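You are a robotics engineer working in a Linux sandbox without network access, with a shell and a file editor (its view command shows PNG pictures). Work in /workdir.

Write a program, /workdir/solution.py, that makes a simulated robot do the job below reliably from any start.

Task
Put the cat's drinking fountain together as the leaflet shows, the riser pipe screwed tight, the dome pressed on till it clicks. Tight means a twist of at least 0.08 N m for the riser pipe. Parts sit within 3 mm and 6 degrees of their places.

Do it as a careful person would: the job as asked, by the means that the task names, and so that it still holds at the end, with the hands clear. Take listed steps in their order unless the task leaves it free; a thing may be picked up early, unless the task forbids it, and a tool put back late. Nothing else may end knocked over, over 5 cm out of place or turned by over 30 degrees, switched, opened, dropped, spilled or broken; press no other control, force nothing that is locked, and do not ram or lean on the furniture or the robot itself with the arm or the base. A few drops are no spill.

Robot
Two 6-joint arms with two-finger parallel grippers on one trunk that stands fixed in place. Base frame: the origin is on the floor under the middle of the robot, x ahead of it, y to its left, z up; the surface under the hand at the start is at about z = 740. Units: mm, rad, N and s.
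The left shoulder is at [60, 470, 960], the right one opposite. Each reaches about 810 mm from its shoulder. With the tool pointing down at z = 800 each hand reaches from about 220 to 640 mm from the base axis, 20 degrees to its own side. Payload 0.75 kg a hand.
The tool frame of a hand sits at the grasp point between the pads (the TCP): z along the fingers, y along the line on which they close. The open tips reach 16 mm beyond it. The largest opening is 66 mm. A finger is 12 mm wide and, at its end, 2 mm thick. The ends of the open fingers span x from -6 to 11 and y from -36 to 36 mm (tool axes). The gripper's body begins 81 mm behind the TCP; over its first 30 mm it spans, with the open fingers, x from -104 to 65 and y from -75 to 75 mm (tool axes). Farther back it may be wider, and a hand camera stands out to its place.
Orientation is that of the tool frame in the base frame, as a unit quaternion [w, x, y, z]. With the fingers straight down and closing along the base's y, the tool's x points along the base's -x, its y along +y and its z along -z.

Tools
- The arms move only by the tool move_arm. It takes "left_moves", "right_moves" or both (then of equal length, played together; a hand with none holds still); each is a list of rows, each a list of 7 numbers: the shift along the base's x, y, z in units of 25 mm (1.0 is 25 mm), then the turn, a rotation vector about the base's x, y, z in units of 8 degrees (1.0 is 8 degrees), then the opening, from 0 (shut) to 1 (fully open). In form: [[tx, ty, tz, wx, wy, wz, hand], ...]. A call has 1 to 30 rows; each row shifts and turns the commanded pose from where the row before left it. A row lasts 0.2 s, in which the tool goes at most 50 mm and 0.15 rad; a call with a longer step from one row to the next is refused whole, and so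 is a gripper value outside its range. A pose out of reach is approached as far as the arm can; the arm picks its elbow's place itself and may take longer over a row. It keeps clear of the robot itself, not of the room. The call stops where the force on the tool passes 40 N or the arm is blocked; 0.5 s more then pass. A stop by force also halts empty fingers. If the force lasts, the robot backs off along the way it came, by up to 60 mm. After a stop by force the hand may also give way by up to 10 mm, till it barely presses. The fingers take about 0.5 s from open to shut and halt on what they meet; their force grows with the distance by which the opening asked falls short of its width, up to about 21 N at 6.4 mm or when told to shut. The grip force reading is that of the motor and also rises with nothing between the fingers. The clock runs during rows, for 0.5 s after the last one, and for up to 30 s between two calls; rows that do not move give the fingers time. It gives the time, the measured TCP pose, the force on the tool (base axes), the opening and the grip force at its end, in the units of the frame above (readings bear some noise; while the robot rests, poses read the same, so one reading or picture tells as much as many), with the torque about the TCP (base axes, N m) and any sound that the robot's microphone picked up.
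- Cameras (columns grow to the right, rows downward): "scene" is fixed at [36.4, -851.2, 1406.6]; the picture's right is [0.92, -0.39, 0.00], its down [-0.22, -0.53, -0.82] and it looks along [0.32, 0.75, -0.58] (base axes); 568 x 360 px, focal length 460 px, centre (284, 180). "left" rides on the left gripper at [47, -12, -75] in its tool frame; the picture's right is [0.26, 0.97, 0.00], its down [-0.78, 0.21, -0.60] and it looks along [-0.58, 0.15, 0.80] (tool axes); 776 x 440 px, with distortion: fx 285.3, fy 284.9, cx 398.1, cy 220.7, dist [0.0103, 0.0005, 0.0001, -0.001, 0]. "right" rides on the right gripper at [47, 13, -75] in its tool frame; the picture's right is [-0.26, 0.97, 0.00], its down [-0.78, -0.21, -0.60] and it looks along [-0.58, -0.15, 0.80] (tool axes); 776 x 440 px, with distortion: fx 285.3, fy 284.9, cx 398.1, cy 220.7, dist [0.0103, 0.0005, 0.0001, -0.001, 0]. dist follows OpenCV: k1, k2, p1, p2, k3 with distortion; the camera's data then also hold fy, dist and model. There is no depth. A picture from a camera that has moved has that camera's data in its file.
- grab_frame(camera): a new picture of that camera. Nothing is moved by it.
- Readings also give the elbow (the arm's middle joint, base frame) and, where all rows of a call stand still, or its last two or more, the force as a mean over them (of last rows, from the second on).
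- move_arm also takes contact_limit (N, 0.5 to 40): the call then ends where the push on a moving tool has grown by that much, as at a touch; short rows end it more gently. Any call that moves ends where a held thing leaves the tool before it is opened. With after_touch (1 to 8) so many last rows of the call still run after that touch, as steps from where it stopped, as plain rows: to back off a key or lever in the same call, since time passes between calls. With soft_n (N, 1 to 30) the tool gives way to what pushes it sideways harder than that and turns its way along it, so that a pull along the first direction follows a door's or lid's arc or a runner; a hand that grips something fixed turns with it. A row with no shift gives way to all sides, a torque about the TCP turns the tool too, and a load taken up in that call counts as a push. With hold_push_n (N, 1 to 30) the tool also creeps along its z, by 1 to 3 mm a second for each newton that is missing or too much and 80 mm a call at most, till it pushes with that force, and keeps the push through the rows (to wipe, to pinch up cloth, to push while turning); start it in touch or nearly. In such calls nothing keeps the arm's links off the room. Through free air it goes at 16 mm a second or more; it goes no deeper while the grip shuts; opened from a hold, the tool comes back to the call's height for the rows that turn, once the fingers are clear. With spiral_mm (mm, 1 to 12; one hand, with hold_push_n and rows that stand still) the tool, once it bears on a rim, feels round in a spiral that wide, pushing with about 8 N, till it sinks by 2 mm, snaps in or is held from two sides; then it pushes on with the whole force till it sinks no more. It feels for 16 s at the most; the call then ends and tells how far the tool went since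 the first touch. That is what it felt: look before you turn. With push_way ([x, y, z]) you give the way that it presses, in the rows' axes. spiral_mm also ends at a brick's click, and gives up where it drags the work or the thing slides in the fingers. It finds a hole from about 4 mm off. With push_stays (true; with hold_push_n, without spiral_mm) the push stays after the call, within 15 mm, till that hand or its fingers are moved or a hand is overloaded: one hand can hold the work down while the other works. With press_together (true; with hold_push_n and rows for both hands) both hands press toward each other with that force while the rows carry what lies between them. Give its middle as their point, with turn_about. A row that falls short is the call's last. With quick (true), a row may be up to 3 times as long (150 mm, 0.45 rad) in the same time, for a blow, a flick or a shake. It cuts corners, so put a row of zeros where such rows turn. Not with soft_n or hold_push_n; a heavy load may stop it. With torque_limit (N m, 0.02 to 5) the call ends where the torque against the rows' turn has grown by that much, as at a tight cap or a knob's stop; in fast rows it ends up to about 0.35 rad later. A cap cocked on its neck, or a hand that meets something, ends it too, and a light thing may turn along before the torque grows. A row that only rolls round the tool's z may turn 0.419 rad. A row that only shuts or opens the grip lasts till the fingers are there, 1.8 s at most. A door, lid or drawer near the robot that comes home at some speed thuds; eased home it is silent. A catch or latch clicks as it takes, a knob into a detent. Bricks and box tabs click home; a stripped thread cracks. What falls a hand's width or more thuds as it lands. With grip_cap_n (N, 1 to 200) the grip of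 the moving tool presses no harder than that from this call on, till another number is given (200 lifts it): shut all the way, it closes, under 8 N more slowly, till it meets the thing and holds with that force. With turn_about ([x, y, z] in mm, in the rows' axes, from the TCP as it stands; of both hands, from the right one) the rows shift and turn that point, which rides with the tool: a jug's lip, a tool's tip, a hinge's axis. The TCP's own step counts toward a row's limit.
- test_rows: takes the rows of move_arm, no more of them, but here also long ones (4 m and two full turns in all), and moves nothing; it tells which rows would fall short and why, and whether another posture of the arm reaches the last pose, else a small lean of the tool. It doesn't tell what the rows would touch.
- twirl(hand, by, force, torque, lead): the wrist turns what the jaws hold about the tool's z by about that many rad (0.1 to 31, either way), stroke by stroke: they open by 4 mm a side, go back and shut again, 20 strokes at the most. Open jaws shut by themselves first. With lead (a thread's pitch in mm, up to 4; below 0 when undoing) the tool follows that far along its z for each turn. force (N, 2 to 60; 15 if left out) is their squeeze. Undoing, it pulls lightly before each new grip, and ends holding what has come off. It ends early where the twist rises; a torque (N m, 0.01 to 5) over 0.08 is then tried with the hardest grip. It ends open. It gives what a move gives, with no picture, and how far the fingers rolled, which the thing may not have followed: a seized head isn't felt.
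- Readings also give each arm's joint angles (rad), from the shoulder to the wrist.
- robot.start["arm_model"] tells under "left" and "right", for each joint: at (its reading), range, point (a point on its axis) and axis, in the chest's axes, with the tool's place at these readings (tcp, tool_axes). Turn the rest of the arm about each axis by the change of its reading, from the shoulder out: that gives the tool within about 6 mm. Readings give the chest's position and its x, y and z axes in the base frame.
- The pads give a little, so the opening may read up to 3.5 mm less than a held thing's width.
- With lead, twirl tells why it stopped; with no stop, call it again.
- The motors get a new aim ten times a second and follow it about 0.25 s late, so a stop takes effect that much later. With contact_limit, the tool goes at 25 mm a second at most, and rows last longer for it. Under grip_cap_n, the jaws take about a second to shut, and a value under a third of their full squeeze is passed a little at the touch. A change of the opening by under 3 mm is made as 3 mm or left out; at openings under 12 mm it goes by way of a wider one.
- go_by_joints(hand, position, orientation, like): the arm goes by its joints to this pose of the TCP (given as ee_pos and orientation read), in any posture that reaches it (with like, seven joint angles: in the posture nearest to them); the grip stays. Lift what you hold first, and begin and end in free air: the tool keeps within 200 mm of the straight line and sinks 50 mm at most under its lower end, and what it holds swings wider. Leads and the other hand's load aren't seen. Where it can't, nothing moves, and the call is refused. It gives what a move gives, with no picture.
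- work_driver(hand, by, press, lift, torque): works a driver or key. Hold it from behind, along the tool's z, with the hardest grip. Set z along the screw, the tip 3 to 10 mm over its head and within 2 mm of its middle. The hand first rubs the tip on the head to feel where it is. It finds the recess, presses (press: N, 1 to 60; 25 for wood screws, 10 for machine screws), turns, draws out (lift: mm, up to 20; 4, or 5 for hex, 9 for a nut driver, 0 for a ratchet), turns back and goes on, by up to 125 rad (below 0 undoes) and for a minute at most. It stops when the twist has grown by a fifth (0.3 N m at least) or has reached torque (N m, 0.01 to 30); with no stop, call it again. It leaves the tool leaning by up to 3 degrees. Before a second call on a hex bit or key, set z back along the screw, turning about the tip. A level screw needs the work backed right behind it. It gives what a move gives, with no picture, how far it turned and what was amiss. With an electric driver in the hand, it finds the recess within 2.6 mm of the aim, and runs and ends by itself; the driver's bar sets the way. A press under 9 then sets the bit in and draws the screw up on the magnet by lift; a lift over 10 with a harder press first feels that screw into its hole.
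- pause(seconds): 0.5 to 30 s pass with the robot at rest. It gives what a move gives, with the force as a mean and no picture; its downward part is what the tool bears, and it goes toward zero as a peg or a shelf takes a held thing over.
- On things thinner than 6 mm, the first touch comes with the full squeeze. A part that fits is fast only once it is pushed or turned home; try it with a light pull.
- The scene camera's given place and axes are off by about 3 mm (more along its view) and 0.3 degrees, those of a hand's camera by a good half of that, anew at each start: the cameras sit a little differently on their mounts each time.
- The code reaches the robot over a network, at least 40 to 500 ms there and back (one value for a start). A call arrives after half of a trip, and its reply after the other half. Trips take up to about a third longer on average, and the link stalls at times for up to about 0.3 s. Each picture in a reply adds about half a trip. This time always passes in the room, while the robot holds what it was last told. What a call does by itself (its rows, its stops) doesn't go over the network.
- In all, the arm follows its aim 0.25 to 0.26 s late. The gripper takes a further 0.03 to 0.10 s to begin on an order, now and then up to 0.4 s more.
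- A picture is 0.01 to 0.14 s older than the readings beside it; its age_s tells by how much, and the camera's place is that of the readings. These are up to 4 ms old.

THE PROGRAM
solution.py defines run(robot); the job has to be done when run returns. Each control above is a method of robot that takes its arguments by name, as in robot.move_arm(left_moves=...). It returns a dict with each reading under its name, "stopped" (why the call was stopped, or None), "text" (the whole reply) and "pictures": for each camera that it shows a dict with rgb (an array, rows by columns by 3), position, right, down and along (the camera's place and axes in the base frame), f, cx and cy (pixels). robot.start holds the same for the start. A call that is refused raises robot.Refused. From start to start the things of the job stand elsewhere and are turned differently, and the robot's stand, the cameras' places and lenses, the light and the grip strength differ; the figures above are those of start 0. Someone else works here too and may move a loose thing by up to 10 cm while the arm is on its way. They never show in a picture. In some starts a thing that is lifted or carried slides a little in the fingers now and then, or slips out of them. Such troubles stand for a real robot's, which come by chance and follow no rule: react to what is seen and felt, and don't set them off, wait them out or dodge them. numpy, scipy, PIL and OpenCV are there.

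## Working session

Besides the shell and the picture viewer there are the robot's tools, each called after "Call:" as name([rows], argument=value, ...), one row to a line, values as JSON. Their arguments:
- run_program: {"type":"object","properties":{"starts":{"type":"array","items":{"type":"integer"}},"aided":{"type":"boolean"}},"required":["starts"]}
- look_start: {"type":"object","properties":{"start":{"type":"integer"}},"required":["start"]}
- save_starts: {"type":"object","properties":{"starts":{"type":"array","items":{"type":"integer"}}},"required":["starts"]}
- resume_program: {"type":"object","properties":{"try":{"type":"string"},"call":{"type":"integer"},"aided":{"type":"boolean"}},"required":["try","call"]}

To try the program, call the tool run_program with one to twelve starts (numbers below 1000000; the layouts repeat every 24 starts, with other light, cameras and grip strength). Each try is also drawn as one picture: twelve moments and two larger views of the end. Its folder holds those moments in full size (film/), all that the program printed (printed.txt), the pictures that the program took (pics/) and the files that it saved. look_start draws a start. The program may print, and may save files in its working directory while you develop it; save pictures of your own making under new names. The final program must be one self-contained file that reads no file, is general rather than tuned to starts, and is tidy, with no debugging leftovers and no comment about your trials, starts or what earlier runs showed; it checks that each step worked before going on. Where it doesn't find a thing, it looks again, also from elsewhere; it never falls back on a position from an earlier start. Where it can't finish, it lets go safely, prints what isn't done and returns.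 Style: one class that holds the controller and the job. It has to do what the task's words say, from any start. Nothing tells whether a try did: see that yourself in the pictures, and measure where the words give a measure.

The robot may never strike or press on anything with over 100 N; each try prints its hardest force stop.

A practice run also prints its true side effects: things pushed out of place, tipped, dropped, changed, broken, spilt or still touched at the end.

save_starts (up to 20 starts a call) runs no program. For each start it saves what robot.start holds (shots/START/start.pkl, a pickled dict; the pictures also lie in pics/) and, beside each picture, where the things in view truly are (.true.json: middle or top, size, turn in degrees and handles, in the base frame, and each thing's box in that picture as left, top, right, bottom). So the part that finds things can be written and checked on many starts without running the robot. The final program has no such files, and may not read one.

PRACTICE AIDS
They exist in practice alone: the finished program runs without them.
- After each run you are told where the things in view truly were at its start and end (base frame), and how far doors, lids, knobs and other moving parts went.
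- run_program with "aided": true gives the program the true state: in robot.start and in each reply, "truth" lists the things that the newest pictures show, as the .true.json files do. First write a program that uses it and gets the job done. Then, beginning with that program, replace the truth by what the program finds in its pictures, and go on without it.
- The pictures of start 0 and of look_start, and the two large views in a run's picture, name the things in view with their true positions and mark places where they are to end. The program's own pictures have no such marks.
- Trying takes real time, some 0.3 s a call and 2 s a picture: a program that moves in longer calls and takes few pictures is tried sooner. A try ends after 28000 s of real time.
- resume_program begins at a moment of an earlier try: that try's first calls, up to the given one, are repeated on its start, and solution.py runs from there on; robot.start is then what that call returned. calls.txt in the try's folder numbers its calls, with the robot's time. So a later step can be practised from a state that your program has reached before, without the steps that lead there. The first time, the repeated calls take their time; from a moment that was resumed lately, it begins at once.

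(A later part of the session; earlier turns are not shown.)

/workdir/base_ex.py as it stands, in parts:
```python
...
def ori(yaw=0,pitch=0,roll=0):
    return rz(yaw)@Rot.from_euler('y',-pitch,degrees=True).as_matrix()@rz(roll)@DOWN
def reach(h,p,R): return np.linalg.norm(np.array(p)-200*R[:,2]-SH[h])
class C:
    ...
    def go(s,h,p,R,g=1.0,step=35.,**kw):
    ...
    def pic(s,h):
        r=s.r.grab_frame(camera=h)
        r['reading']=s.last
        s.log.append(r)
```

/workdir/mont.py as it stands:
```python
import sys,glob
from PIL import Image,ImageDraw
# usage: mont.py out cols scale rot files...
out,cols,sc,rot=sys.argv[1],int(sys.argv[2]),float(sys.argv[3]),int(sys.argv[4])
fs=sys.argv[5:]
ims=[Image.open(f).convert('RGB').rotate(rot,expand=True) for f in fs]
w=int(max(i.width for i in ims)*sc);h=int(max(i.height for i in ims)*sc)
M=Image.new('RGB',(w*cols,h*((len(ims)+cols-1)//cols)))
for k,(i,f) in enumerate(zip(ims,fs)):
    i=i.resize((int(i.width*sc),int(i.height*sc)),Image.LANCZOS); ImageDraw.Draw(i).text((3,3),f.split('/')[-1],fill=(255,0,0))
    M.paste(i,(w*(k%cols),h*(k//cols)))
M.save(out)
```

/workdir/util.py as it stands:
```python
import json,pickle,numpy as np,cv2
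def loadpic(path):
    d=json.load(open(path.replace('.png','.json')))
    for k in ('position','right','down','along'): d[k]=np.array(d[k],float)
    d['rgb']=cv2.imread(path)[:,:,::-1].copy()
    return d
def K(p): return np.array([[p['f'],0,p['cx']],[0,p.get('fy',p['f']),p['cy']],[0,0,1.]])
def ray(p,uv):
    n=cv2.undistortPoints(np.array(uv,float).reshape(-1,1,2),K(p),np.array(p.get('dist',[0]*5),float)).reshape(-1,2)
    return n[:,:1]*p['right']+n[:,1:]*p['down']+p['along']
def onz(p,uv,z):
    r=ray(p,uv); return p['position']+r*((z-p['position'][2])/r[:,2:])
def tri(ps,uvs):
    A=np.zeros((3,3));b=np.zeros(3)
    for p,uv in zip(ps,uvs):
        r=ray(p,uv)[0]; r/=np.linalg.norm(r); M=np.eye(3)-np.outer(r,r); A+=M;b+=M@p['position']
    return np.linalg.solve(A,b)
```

View /workdir/pics/m.png

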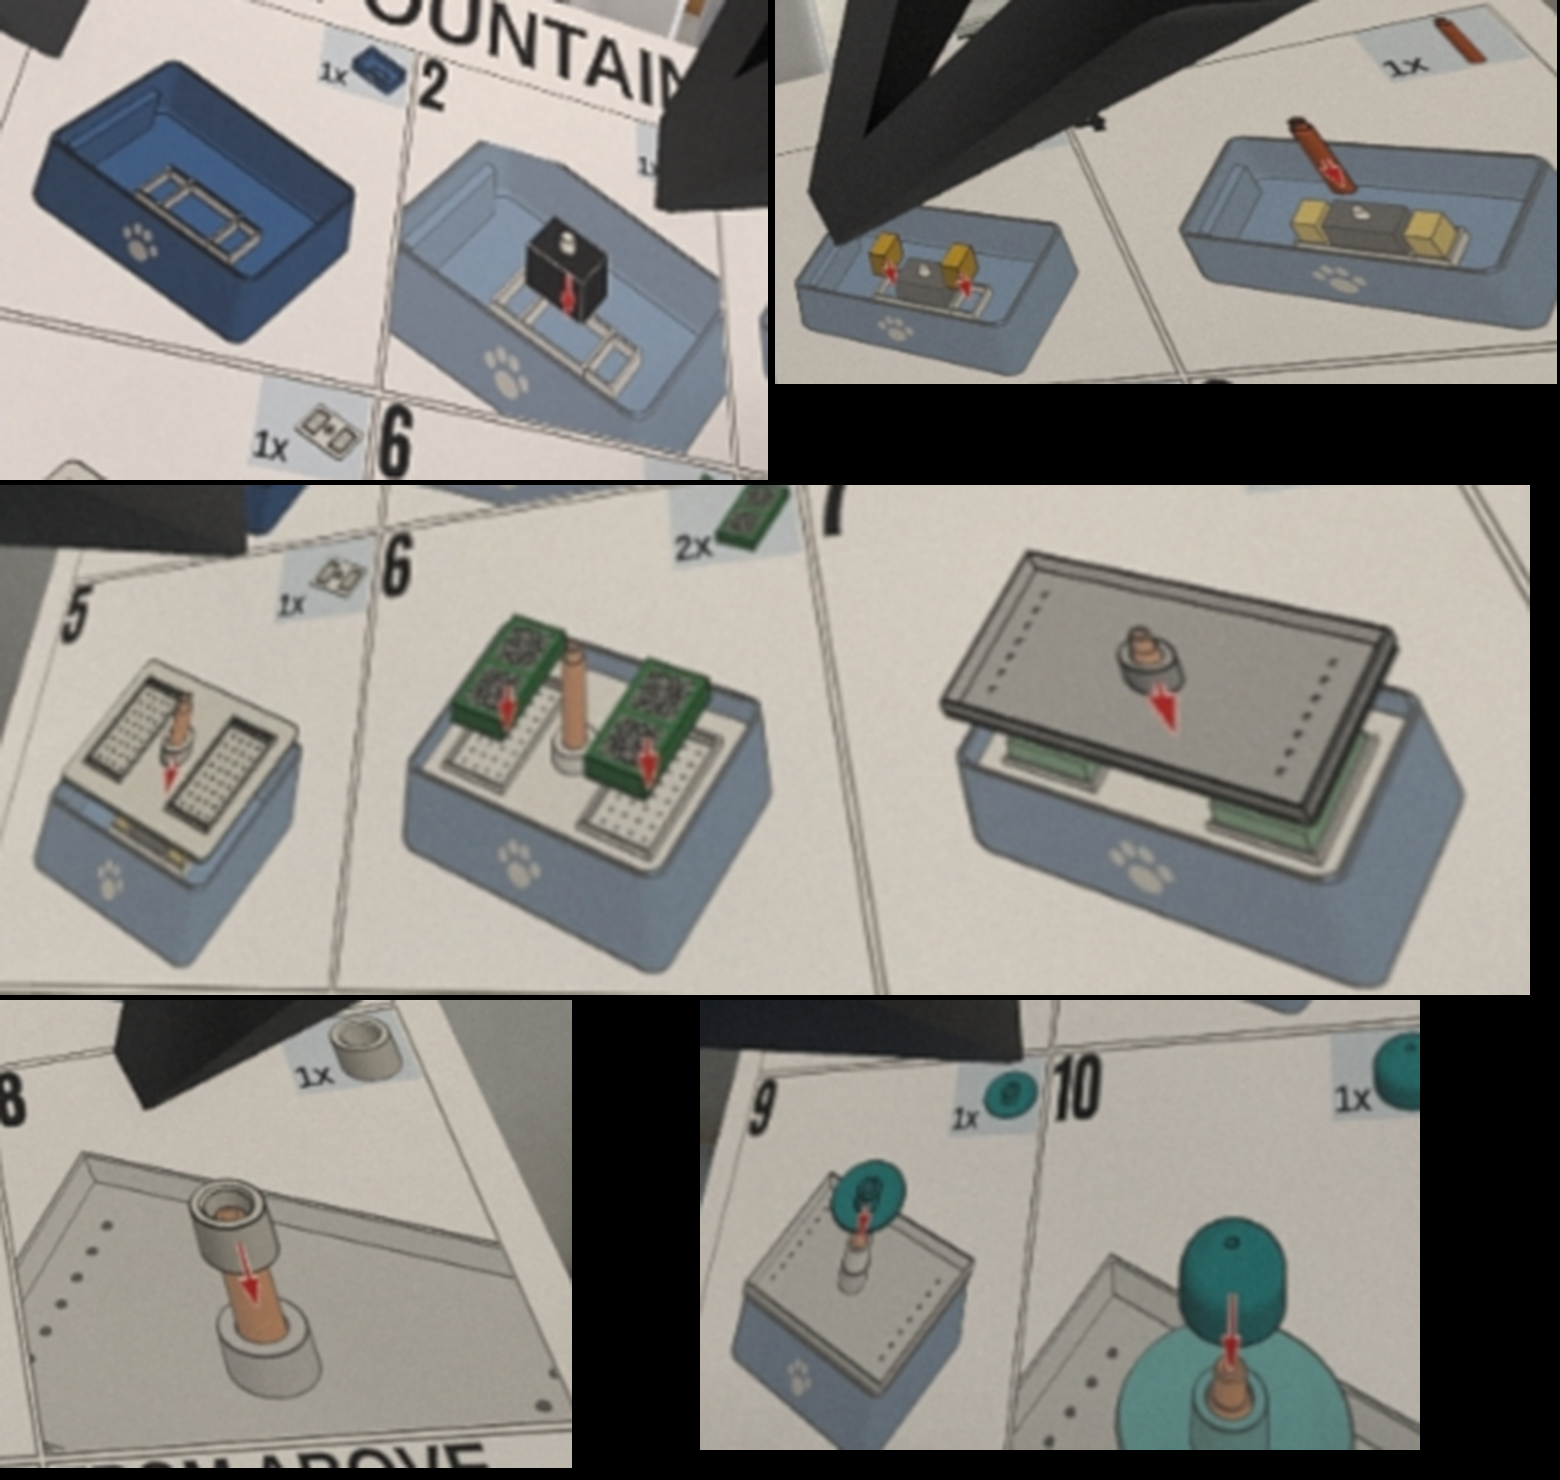

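```bash
cd /workdir; cp base_ex.py solution.py; cat >> solution.py <<'E'
def run(robot):
    c=C(robot)
    def look(h,tgt,d,yaw,pitch,roll=0):
        R=ori(yaw,pitch,roll); p=np.array(tgt,float)-R[:,2]*d
        if c.go(h,p,R): c.pic(h)
    c.go('left',[330,400,1030],ori())
    look('right',[560,-100,770],150,35,20)
    look('right',[585,-87,750],110,35,20)
    look('right',[585,-87,750],70,35,15,60)
    look('right',[585,-87,750],70,35,15,-60)
    look('right',[520,-120,750],150,35,-10)
    c.go('right',[500,-300,950],ori(10,0))
    look('right',[600,-373,760],110,10,0)
    look('right',[600,-373,760],40,10,10)
    look('right',[620,-373,760],130,10,0,80)
    look('right',[445,-465,755],140,0,0)
    look('right',[445,-465,755],50,0,0)
    c.go('right',[450,-400,920],ori(0,0))
    look('right',[423,-395,790],90,0,0)
    look('right',[423,-395,780],110,0,30)
    look('right',[448,-301,753],140,0,0)
    look('right',[448,-301,753],60,0,0)
    look('right',[448,-301,753],70,20,35)
    c.go('right',[350,-300,920],ori(0,0))
    look('right',[325,-378,751],40,0,0)
    c.go('right',[350,-400,1030],ori())
    c.go('left',[450,200,950],ori())
    look('left',[485,124,764],50,-20,0)
    look('left',[485,124,764],50,-20,25,-60)
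    look('left',[603,207,752],120,-20,10)
    look('left',[603,207,752],50,-20,10)
    look('left',[603,207,752],100,-20,10,80)
    look('left',[452,300,751],50,-20,0)
    look('left',[426,218,759],45,-20,0)
    pickle.dump(c.log,open('log.pkl','wb'))
E
```

```text
(no output)
```

Call:
run_program(starts=[0], aided=true)

```text
start 0: the program ran to its end; ended at 56 s after 50 calls; force stops 0; side effects: none; picture: runs/006_start0/film.png
truly, at the start (base frame, mm): fountain basin middle [585.0, -87.0, 771.0], turned 80.0 degrees; water pump middle [485.0, 124.0, 764.0], turned -82.0 degrees; foam block middle [426.0, 218.0, 759.0], turned 63.0 degrees; foam block middle [417.0, 107.0, 759.0], turned -84.0 degrees; filter deck middle [603.0, 207.0, 752.0], turned -90.0 degrees; carbon filter middle [452.0, 300.0, 751.0], turned -93.0 degrees; carbon filter middle [273.0, 160.0, 747.0], turned 143.0 degrees; drinking dish middle [600.0, -373.0, 757.0], turned -90.0 degrees; spacer middle [325.0, -378.0, 751.0], turned 77.0 degrees; cascade saucer middle [448.0, -301.0, 753.0], turned -90.0 degrees; riser pipe middle [423.0, -395.0, 791.0], turned -90.0 degrees; bubbler dome middle [445.0, -465.0, 755.0], turned -90.0 degrees; dish tray middle [535.0, -373.0, 749.0], turned -90.0 degrees; filter tray middle [535.0, 207.0, 745.0], turned -90.0 degrees
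truly, at the end (base frame, mm): fountain basin middle [585.0, -87.0, 771.0], turned 80.0 degrees; water pump middle [485.0, 124.0, 764.0], turned -82.0 degrees; foam block middle [426.0, 218.0, 759.0], turned 63.0 degrees; foam block middle [417.0, 107.0, 759.0], turned -84.0 degrees; filter deck middle [603.0, 207.0, 752.0], turned -90.0 degrees; carbon filter middle [452.0, 300.0, 751.0], turned -93.0 degrees; carbon filter middle [273.0, 160.0, 747.0], turned 143.0 degrees; drinking dish middle [600.0, -373.0, 757.0], turned -90.0 degrees; spacer middle [325.0, -378.0, 751.0], turned 77.0 degrees; cascade saucer middle [448.0, -301.0, 753.0], turned -90.0 degrees; riser pipe middle [423.0, -395.0, 791.0], turned -90.0 degrees; bubbler dome middle [445.0, -465.0, 755.0], turned -90.0 degrees; filter tray middle [535.0, 207.0, 745.0], turned -90.0 degrees; dish tray middle [535.0, -373.0, 749.0], turned -90.0 degrees
.3  1.9 -0. ] None [-11.7, -7.8, -0.2] 8.0
right [570. -97. 818.] reach 582 err [ -2.4  -7.2 -17.1] [-1.3  0.7 -0.1] None [8.2, 5.4, -2.3] 12.0
too far right [ 541.33663896 -105.05992456  897.72116295] 652.7924901181266
right [ 500 -300  950] reach 509 err [ 1.4  0.6 -7.1] [ 0.4  0.7 -0.4] None [7.9, 3.2, -0.1] 14.2
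right [ 600. -373.  870.] reach 560 err [-5.5 -0.9 -2.2] [ 0.6  0.7 -0.4] None [-9.9, -1.3, -0.3] 15.8
right [ 593. -374.  799.] reach 508 err [ -5.9  -0.9 -11.4] [ 0.4  1.2 -0.2] None [9.0, 1.9, -3.2] 17.2
right [ 620. -373.  890.] reach 583 err [-2.5 -1.8 -4.1] [ 1.1  2.2 -0.6] None [-13.8, -2.1, -1.5] 20.2
right [ 445. -465.  895.] reach 408 err [-0.4  2.2 -3.9] [0.8 0.6 0.7] None [6.3, 0.6, -1.6] 23.5
right [ 445. -465.  805.] reach 388 err [-0.6  1.1  5.5] [ 0.7 -0.5  0.2] None [0.6, 0.1, 2.4] 24.7
right [ 450 -400  920] reach 427 err [-6.1 -3.2 -6.2] [0.3 1.3 0.1] None [-0.5, -0.6, -3.3] 26.1
right [ 423. -395.  880.] reach 390 err [-1.9 -1.4 -0.1] [0.3 0.6 0.1] None [6.2, 1.1, -1.7] 27.1
right [ 368. -395.  875.] reach 238 err [-1.  -2.8  2.1] [ 0.4  0.2 -0.1] None [4.7, -0.5, -0.8] 28.7
right [ 448. -301.  893.] reach 444 err [-4.9 -6.9  0.3] [ 0.3 -0.3 -0.6] None [-5.0, -1.7, 0.3] 30.4
right [ 448. -301.  813.] reach 427 err [-0.4 -2.   5.5] [ 0.5 -0.5 -0.2] None [0.9, -0.4, 2.5] 31.6
right [ 410. -315.  810.] reach 269 err [ 4.  -0.8 -1.6] [-0.5  5.7 -2.9] None [4.7, 1.2, -2.6] 33.5
right [ 350 -300  920] reach 372 err [ 1.3 -0.8 -2.6] [-0.9  5.3 -2.9] None [-1.7, -1.9, -3.4] 35.7
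right [ 325. -378.  791.] reach 282 err [5.9 4.8 7.9] [-0.2  4.1 -3.2] None [1.2, 0.8, 2.8] 37.2
right [ 350 -400 1030] reach 402 err [ 3.7  3.5 -3.8] [-0.7  5.7 -3.1] None [0.3, 1.3, -2.6] 39.3
left [450 200 950] reach 511 err [-3.3  4.2 -0.7] [-0.3  0.6 -0.1] None [-7.0, 4.8, -1.9] 41.4
left [485. 124. 814.] reach 551 err [-4.9  6.6  0.4] [0.  0.9 0.3] None [-8.0, 7.2, 0.4] 43.0
left [465. 131. 809.] reach 451 err [-1.6  5.3 -6.8] [0.4 2.7 0.2] None [6.3, -5.5, -3.4] 45.4
left [583. 214. 870.] reach 558 err [-4.3  2.2  0.1] [-0.5  1.1 -0.8] None [-10.6, 5.3, -1.4] 47.9
left [595. 210. 801.] reach 561 err [-7.4  2.2 -0.3] [-0.5  1.5 -0.7] None [-10.6, 4.7, 2.6] 49.1
left [587. 213. 850.] reach 558 err [ -6.1   6.1 -16.1] [ 1.5  1.4 -0.4] None [1.3, -0.6, -3.6] 51.9
left [452. 300. 801.] reach 429 err [-4.8  0.3 -1.1] [-1.   1.3  0.1] None [5.9, -2.8, -3.0] 54.9
left [426. 218. 804.] reach 447 err [-4.5  3.   4.8] [-1.   0.9 -0.2] None [-5.0, 4.5, 0.7] 56.1
```

```bash
cd /workdir; ls runs/006_start0/pics/*.png | xargs -n1 basename | tr '\n' ' '; F=$(ls runs/006_start0/pics/*.png | tail -n +4); python3 mont.py pics/m.png 2 1 0 $(echo "$F" | head -8); python3 mont.py pics/m2.png 2 1 0 $(echo "$F" | sed -n 9,15p); python3 mont.py pics/m3.png 2 1 0 $(echo "$F" | sed -n 16,24p)
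```

```text
000_left.png 000_right.png 000_scene.png 003_right.png 006_right.png 008_right.png 011_right.png 014_right.png 017_right.png 019_right.png 022_right.png 024_right.png 027_right.png 030_right.png 032_right.png 034_right.png 036_right.png 040_right.png 045_left.png 047_left.png 050_left.png 052_left.png 054_left.png 057_left.png 059_left.png 
```

View /workdir/pics/m.png

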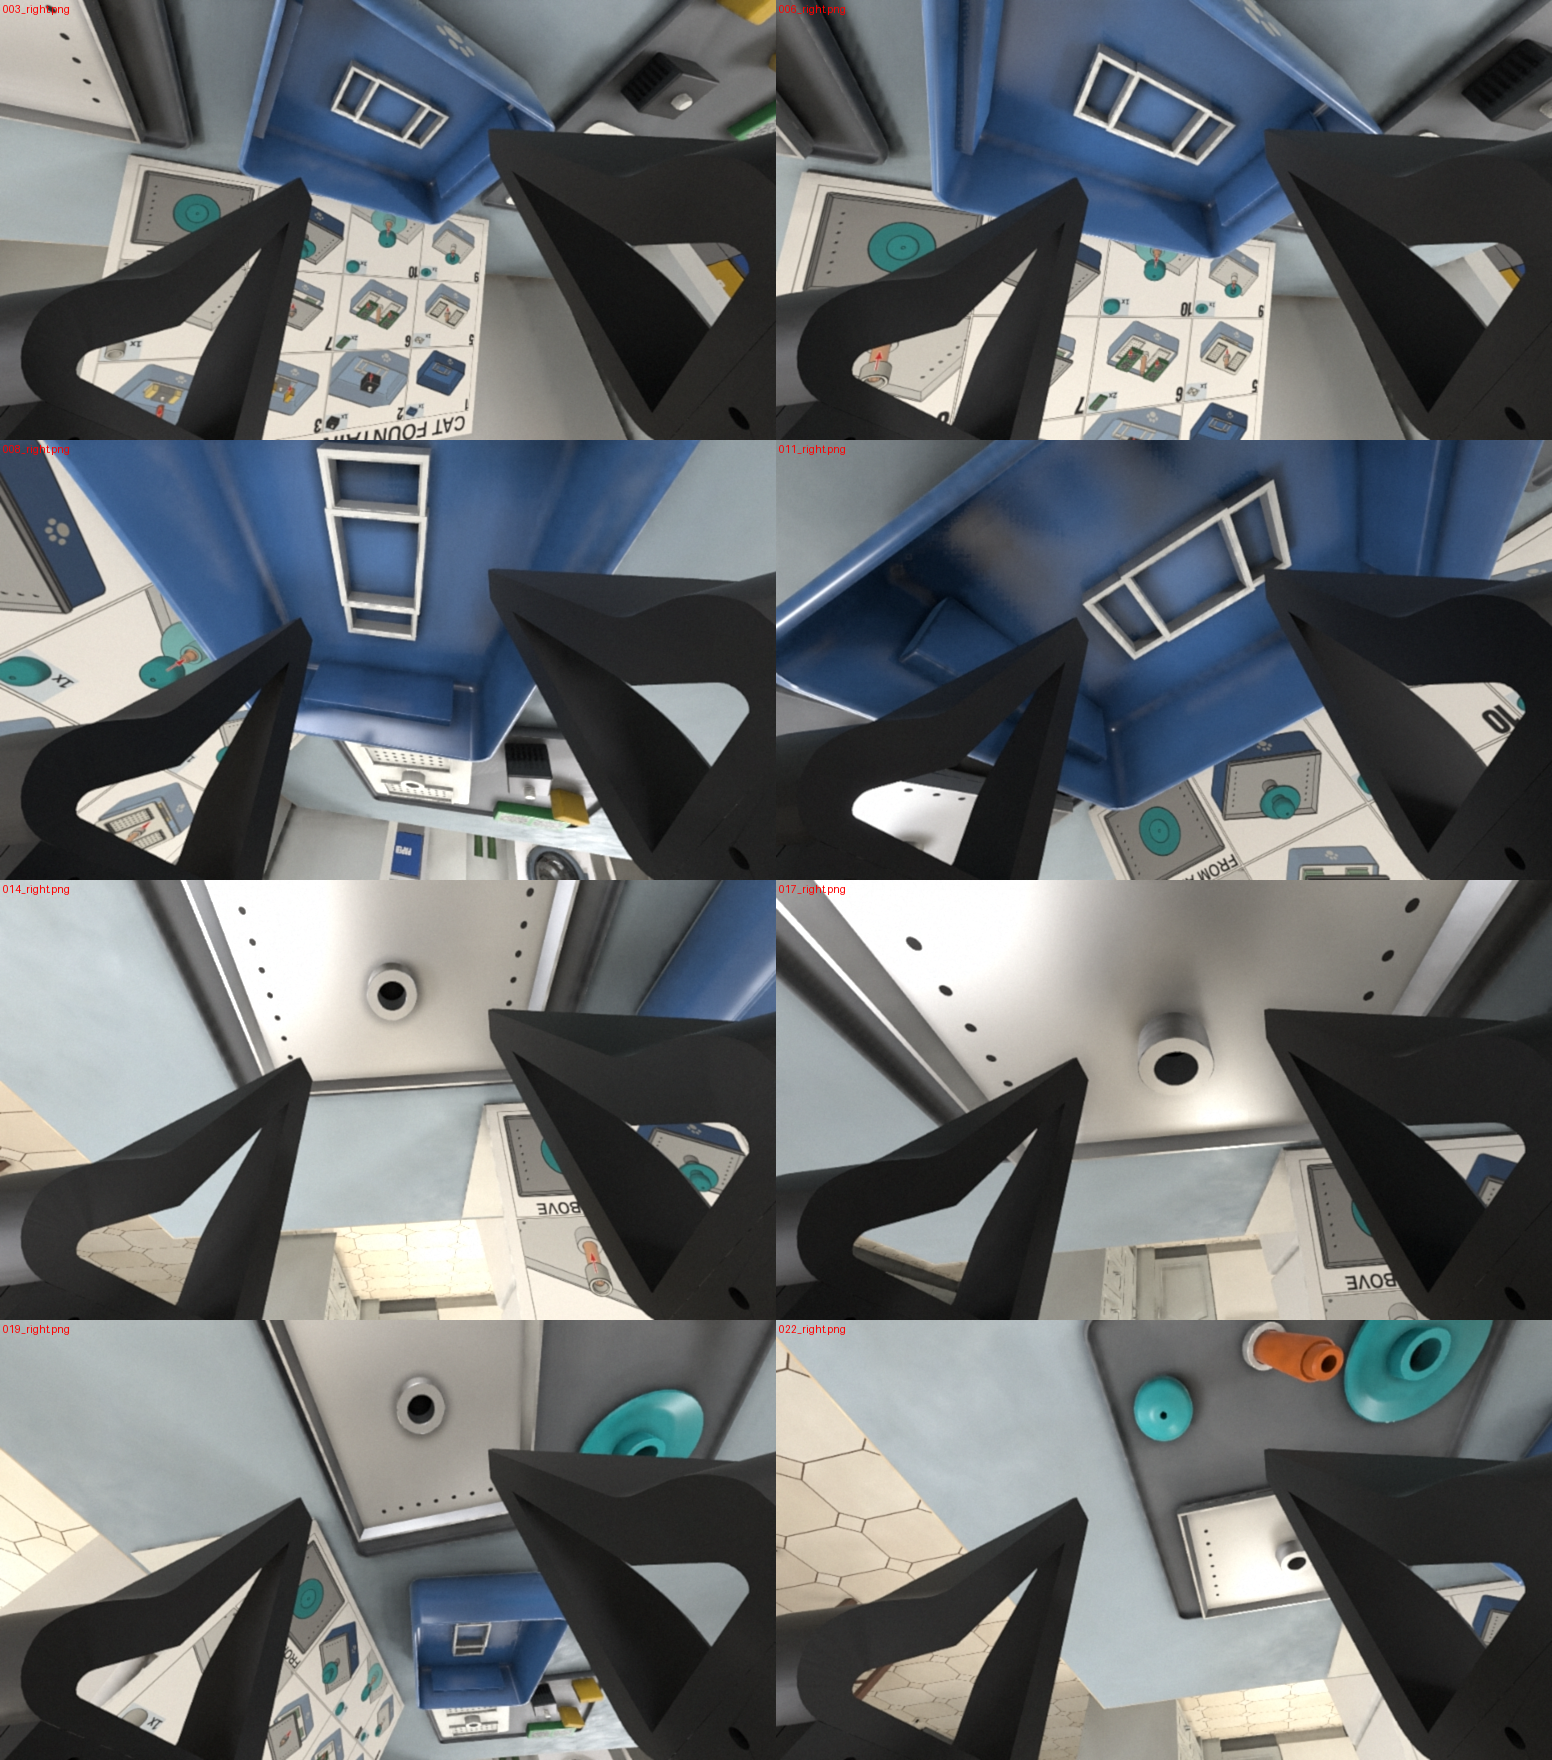

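View /workdir/pics/m2.png

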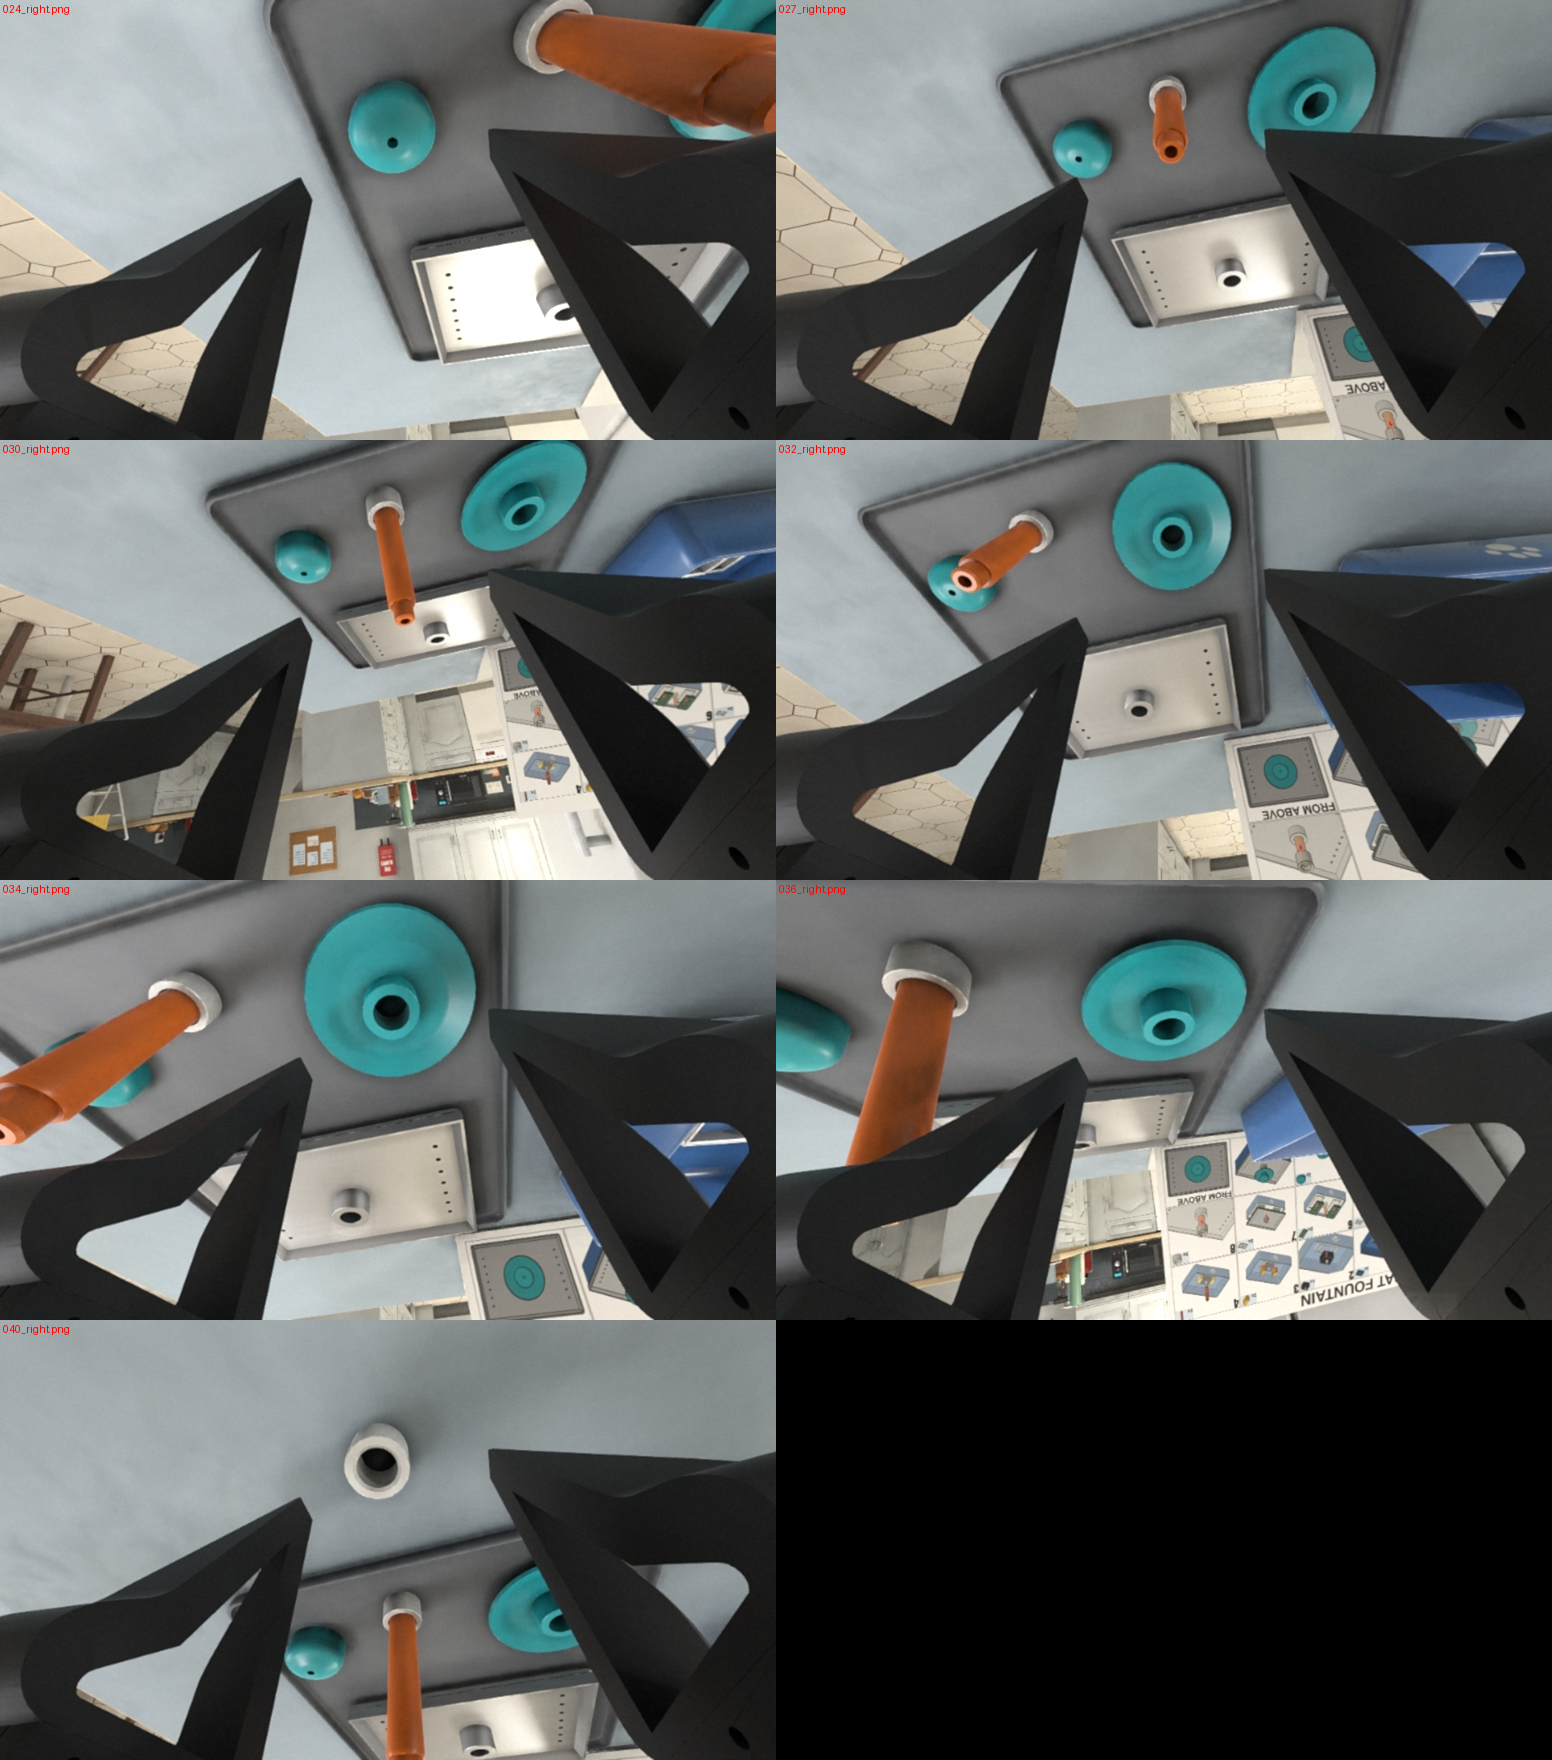

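View /workdir/pics/m3.png

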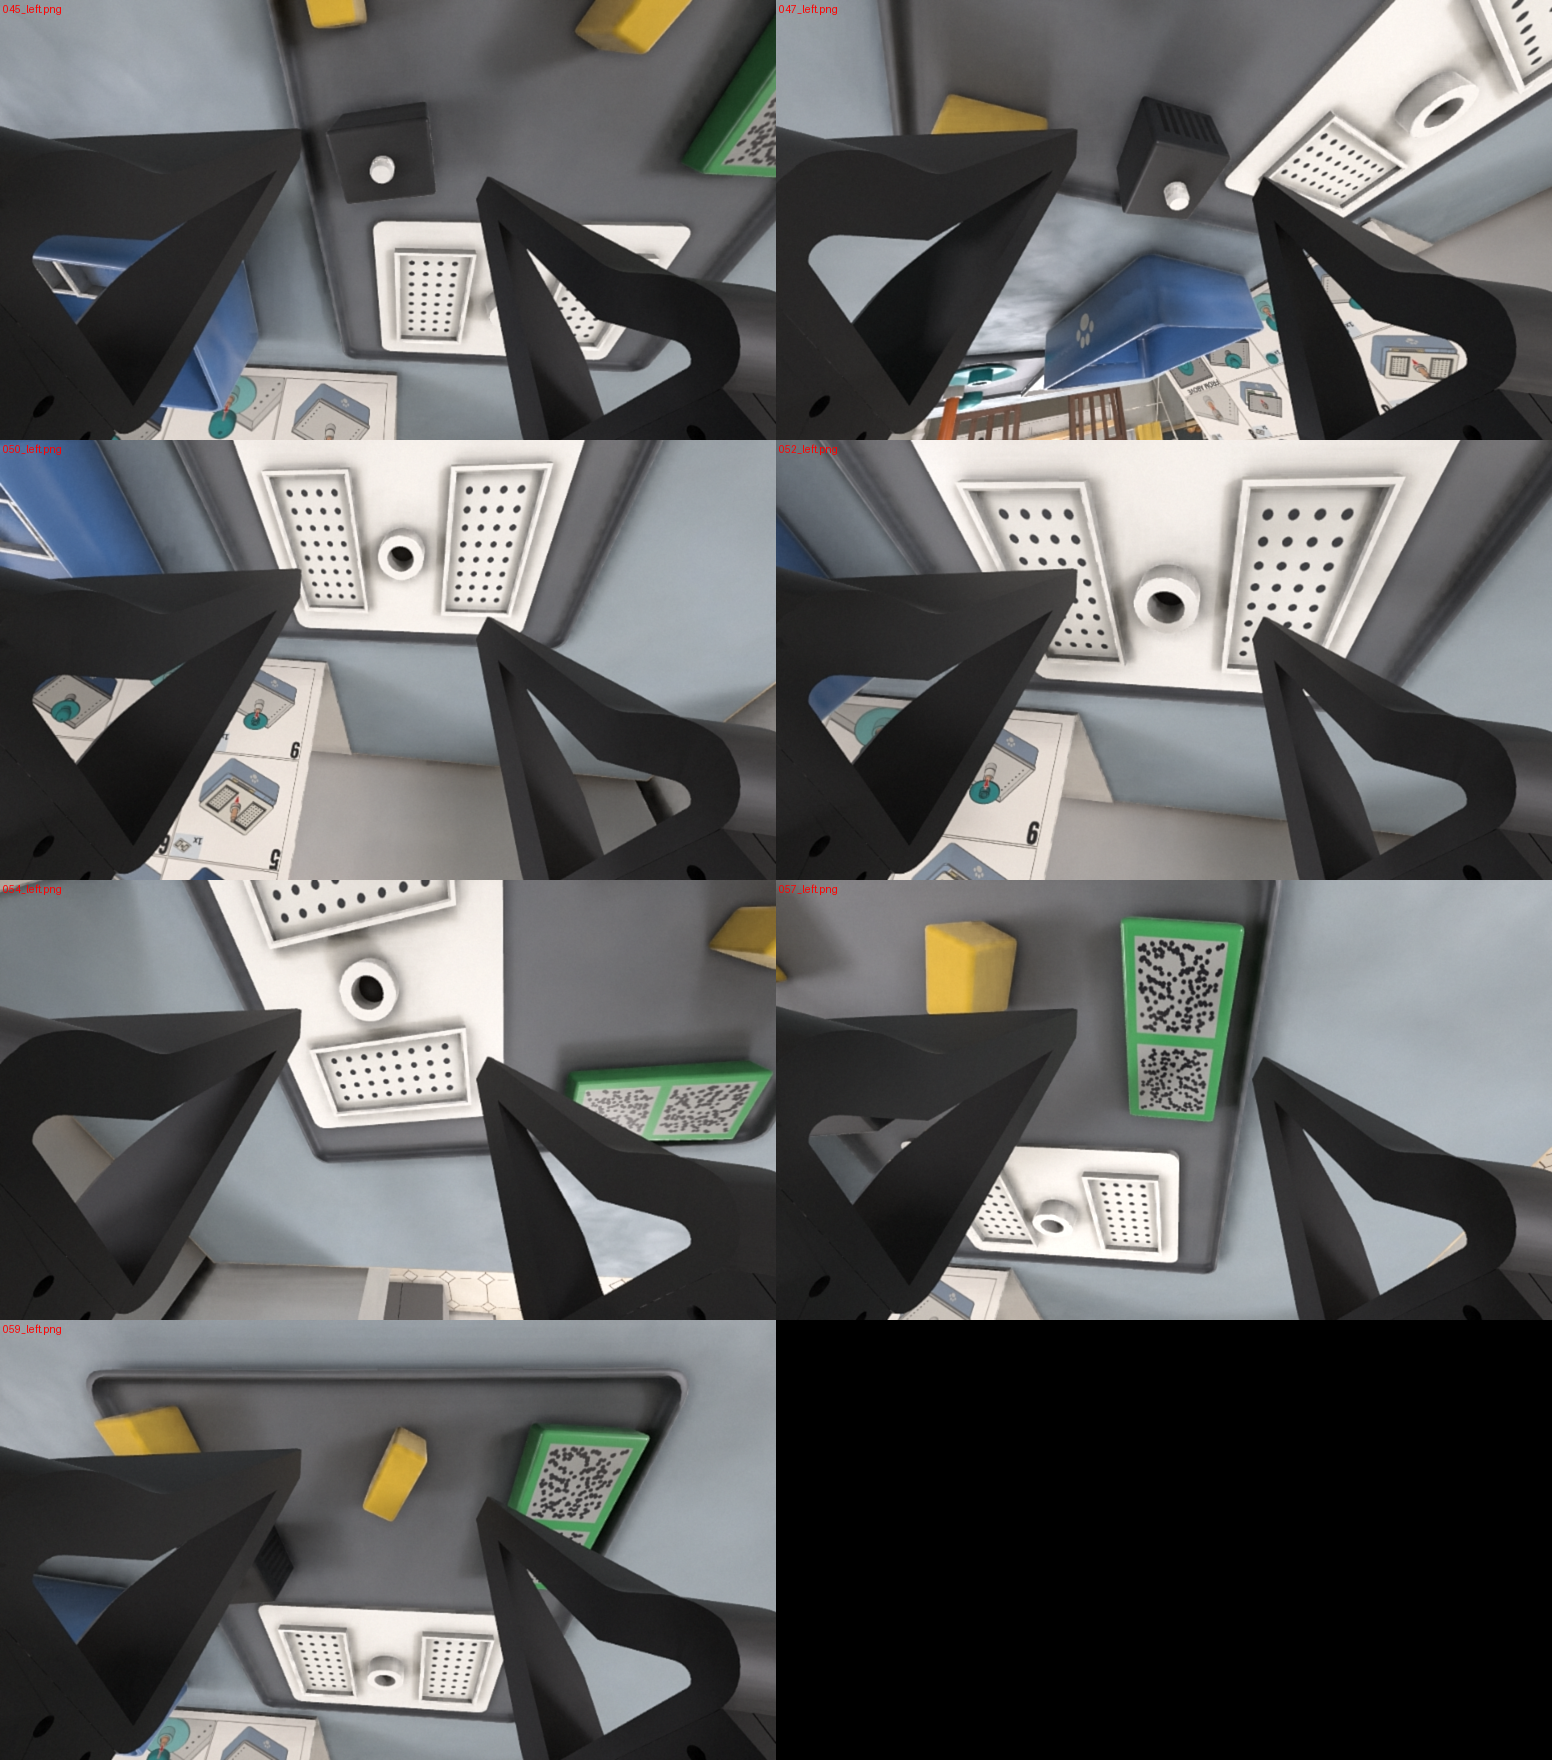

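```bash
cd /workdir
python3 - <<'E'
from util import *
import pickle
L=pickle.load(open('runs/006_start0/log.pkl','rb'))
print(L[0]['truth'] if isinstance(L[0]['truth'],str) else str(L[0]['truth'])[:600]); print(L[0]['taken'])
for l in L:
    t=l['reading']['text'].split('\n')
    print([x for x in t if not x.startswith(('left_','right_','chest','clock'))], [k for k in l['reading'] if not k.startswith(('left_','right_','chest','clock','text','stopped','truth','pictures'))])
from PIL import Image
P='runs/006_start0/pics/'
def cr(f,box,s):
    im=Image.open(P+f).convert('RGB').crop(box); return im.resize((int(im.width*s),int(im.height*s)),Image.BICUBIC)
M=Image.new('RGB',(1600,1300))
M.paste(cr('006_right.png',(280,30,480,180),4),(0,0))
M.paste(cr('008_right.png',(290,0,490,220),3),(800,0))
M.paste(cr('047_left.png',(320,80,470,230),4),(0,660))
M.paste(cr('032_right.png',(130,50,300,190),4),(620,660))
M.paste(cr('030_right.png',(370,130,430,200),5),(1300,660))
M.save('pics/m.png')
E
```

```text
[{'name': 'fountain basin', 'centre': [585.0, -87.0, 771.0], 'size': [200.0, 150.0, 62.0], 'yaw': 80.0, 'tilt': 0, 'foot_top_z': [740.0, 802.0]}, {'name': 'water pump', 'centre': [485.0, 124.0, 764.0], 'size': [44.0, 36.0, 41.0], 'yaw': -82.0, 'tilt': 0, 'foot_top_z': [744.0, 785.0]}, {'name': 'foam block', 'centre': [426.0, 218.0, 759.0], 'size': [16.0, 34.0, 30.0], 'yaw': 63.0, 'tilt': 0, 'foot_top_z': [744.0, 774.0]}, {'name': 'foam block', 'centre': [417.0, 107.0, 759.0], 'size': [16.0, 34.0, 30.0], 'yaw': -84.0, 'tilt': 0, 'foot_top_z': [744.0, 774.0]}, {'name': 'filter deck', 'centre': [

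["right joints allow a turn about the tool's z of: [2.967, -2.967]"] ["right joints allow a turn about the tool's z of"]
["right joints allow a turn about the tool's z of: [2.967, -2.967]"] ["right joints allow a turn about the tool's z of"]
["right joints allow a turn about the tool's z of: [4.014, -1.92]"] ["right joints allow a turn about the tool's z of"]
["right joints allow a turn about the tool's z of: [1.92, -4.014]"] ["right joints allow a turn about the tool's z of"]
["right joints allow a turn about the tool's z of: [2.967, -2.967]"] ["right joints allow a turn about the tool's z of"]
["right joints allow a turn about the tool's z of: [2.967, -2.967]"] ["right joints allow a turn about the tool's z of"]
["right joints allow a turn about the tool's z of: [4.363, -1.571]"] ["right joints allow a turn about the tool's z of"]
["right joints allow a turn about the tool's z of: [2.967, -2.967]"] ["right joints allow a turn about the tool's z of"]
["right joints allow a turn about the tool's z of: [2.967, -2.967]"] ["right joints allow a turn about the tool's z of"]
["right joints allow a turn about the tool's z of: [2.793, -3.142]"] ["right joints allow a turn about the tool's z of"]
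["right joints allow a turn about the tool's z of: [2.269, -3.84]"] ["right joints allow a turn about the tool's z of"]
["right joints allow a turn about the tool's z of: [2.618, -3.316]"] ["right joints allow a turn about the tool's z of"]
["right joints allow a turn about the tool's z of: [2.618, -3.491]"] ["right joints allow a turn about the tool's z of"]
["right hand out of reach, approached as far as the arm can: row 6 (row 6: the arm can't take that pose from this posture; short by 6.0 mm and 0.105 rad)", "right joints allow a turn about the tool's z of: [2.269, -4.363]"] ['right hand out of reach, approached as far as the arm can', "right joints allow a turn about the tool's z of"]
["right joints allow a turn about the tool's z of: [2.618, -3.316]"] ["right joints allow a turn about the tool's z of"]
["left joints allow a turn about the tool's z of: [3.316, -2.618]"] ["left joints allow a turn about the tool's z of"]
["left joints allow a turn about the tool's z of: [2.618, -3.491]"] ["left joints allow a turn about the tool's z of"]
["left joints allow a turn about the tool's z of: [3.142, -2.967]"] ["left joints allow a turn about the tool's z of"]
["left joints allow a turn about the tool's z of: [3.142, -2.967]"] ["left joints allow a turn about the tool's z of"]
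["left joints allow a turn about the tool's z of: [4.538, -1.396]"] ["left joints allow a turn about the tool's z of"]
["left joints allow a turn about the tool's z of: [2.967, -2.967]"] ["left joints allow a turn about the tool's z of"]
["left joints allow a turn about the tool's z of: [3.142, -2.793]"] ["left joints allow a turn about the tool's z of"]
```

View /workdir/pics/m.png

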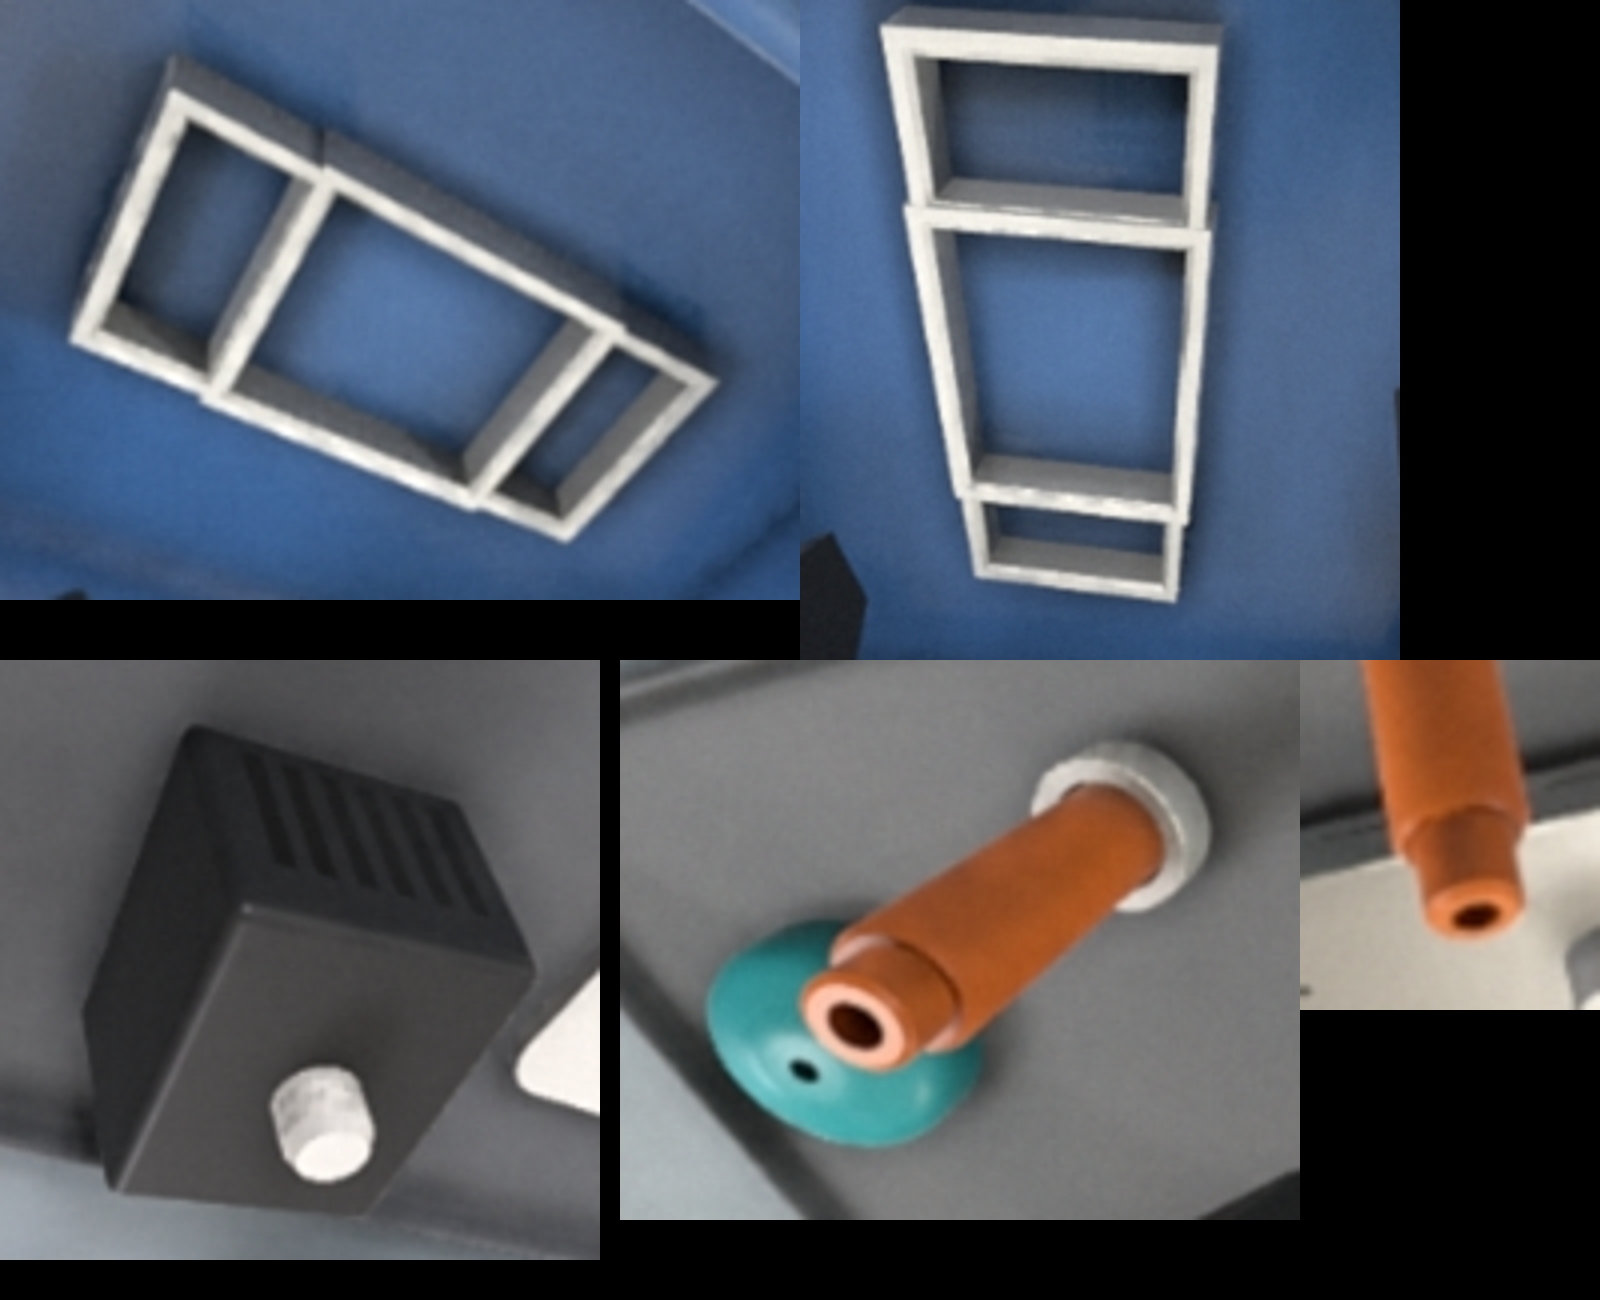

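```bash
cd /workdir; cp base_ex.py solution.py; cat >> solution.py <<'E'
def run(robot):
    c=C(robot); rng=np.random.default_rng(1); log=[]
    H=('left','right')
    def both(T,g=1.0,step=35.):
        n=1; D={}
        for h in H:
            p0,R0=c.cmd[h]; p,R=T[h]; d=np.array(p,float)-p0; w=Rot.from_matrix(R@R0.T).as_rotvec(); D[h]=(d,w)
            n=max(n,int(max(np.ceil(np.linalg.norm(d)/step),np.ceil(np.linalg.norm(w)/0.13))))
        rows={h+'_moves':[list(D[h][0]/n/25)+list(np.degrees(D[h][1])/n/8)+[g]]*n for h in H}
        c.last=robot.move_arm(**rows)
        for h in H: c.cmd[h]=(np.array(T[h][0],float),T[h][1])
        r={k:v for k,v in c.last.items()}; r['cmd']=dict(c.cmd); log.append(r)
        if 'reach' in r['text'] or r['stopped']: print(len(log),r['stopped'],[x for x in r['text'].split('\n') if 'reach' in x])
    def pics():
        log[-1]['pics']={h:robot.grab_frame(camera=h)['pictures'][h] for h in H}
    M=np.array([1,-1,1.])
    def sym(p,yaw,pitch=0,roll=0): return {'left':(np.array(p,float),ori(-yaw,pitch,-roll)),'right':(np.array(p,float)*M,ori(yaw,pitch,roll))}
    for g in (1,.6,.3,0,1):
        both(sym([330,200,900],0),g); both(sym([330,200,900],0),g); pics()
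    p=np.array([330,150,820.])
    both(sym(p,0))
    for ax in (2,0,1):
        for s in [1]*6+[-1]*10+[1]*4:
            p[ax]+=2.0*s; both(sym(p,0))
    r=robot.pause(seconds=3); r['cmd']=dict(c.cmd); log.append(r)
    both(sym([400,250,950],0))
    for k in range(26):
        while True:
            p=np.array([rng.uniform(330,580),rng.uniform(160,380),rng.uniform(880,960)]); yaw=rng.uniform(-35,35); T=sym(p,yaw,rng.choice([0,0,0,-8,10,20]))
            if 330<reach('left',*T['left'])<585: break
        both(T); pics()
    both(sym([330,250,950],0))
    pickle.dump(log,open('log.pkl','wb'))
E
```

```text
(no output)
```

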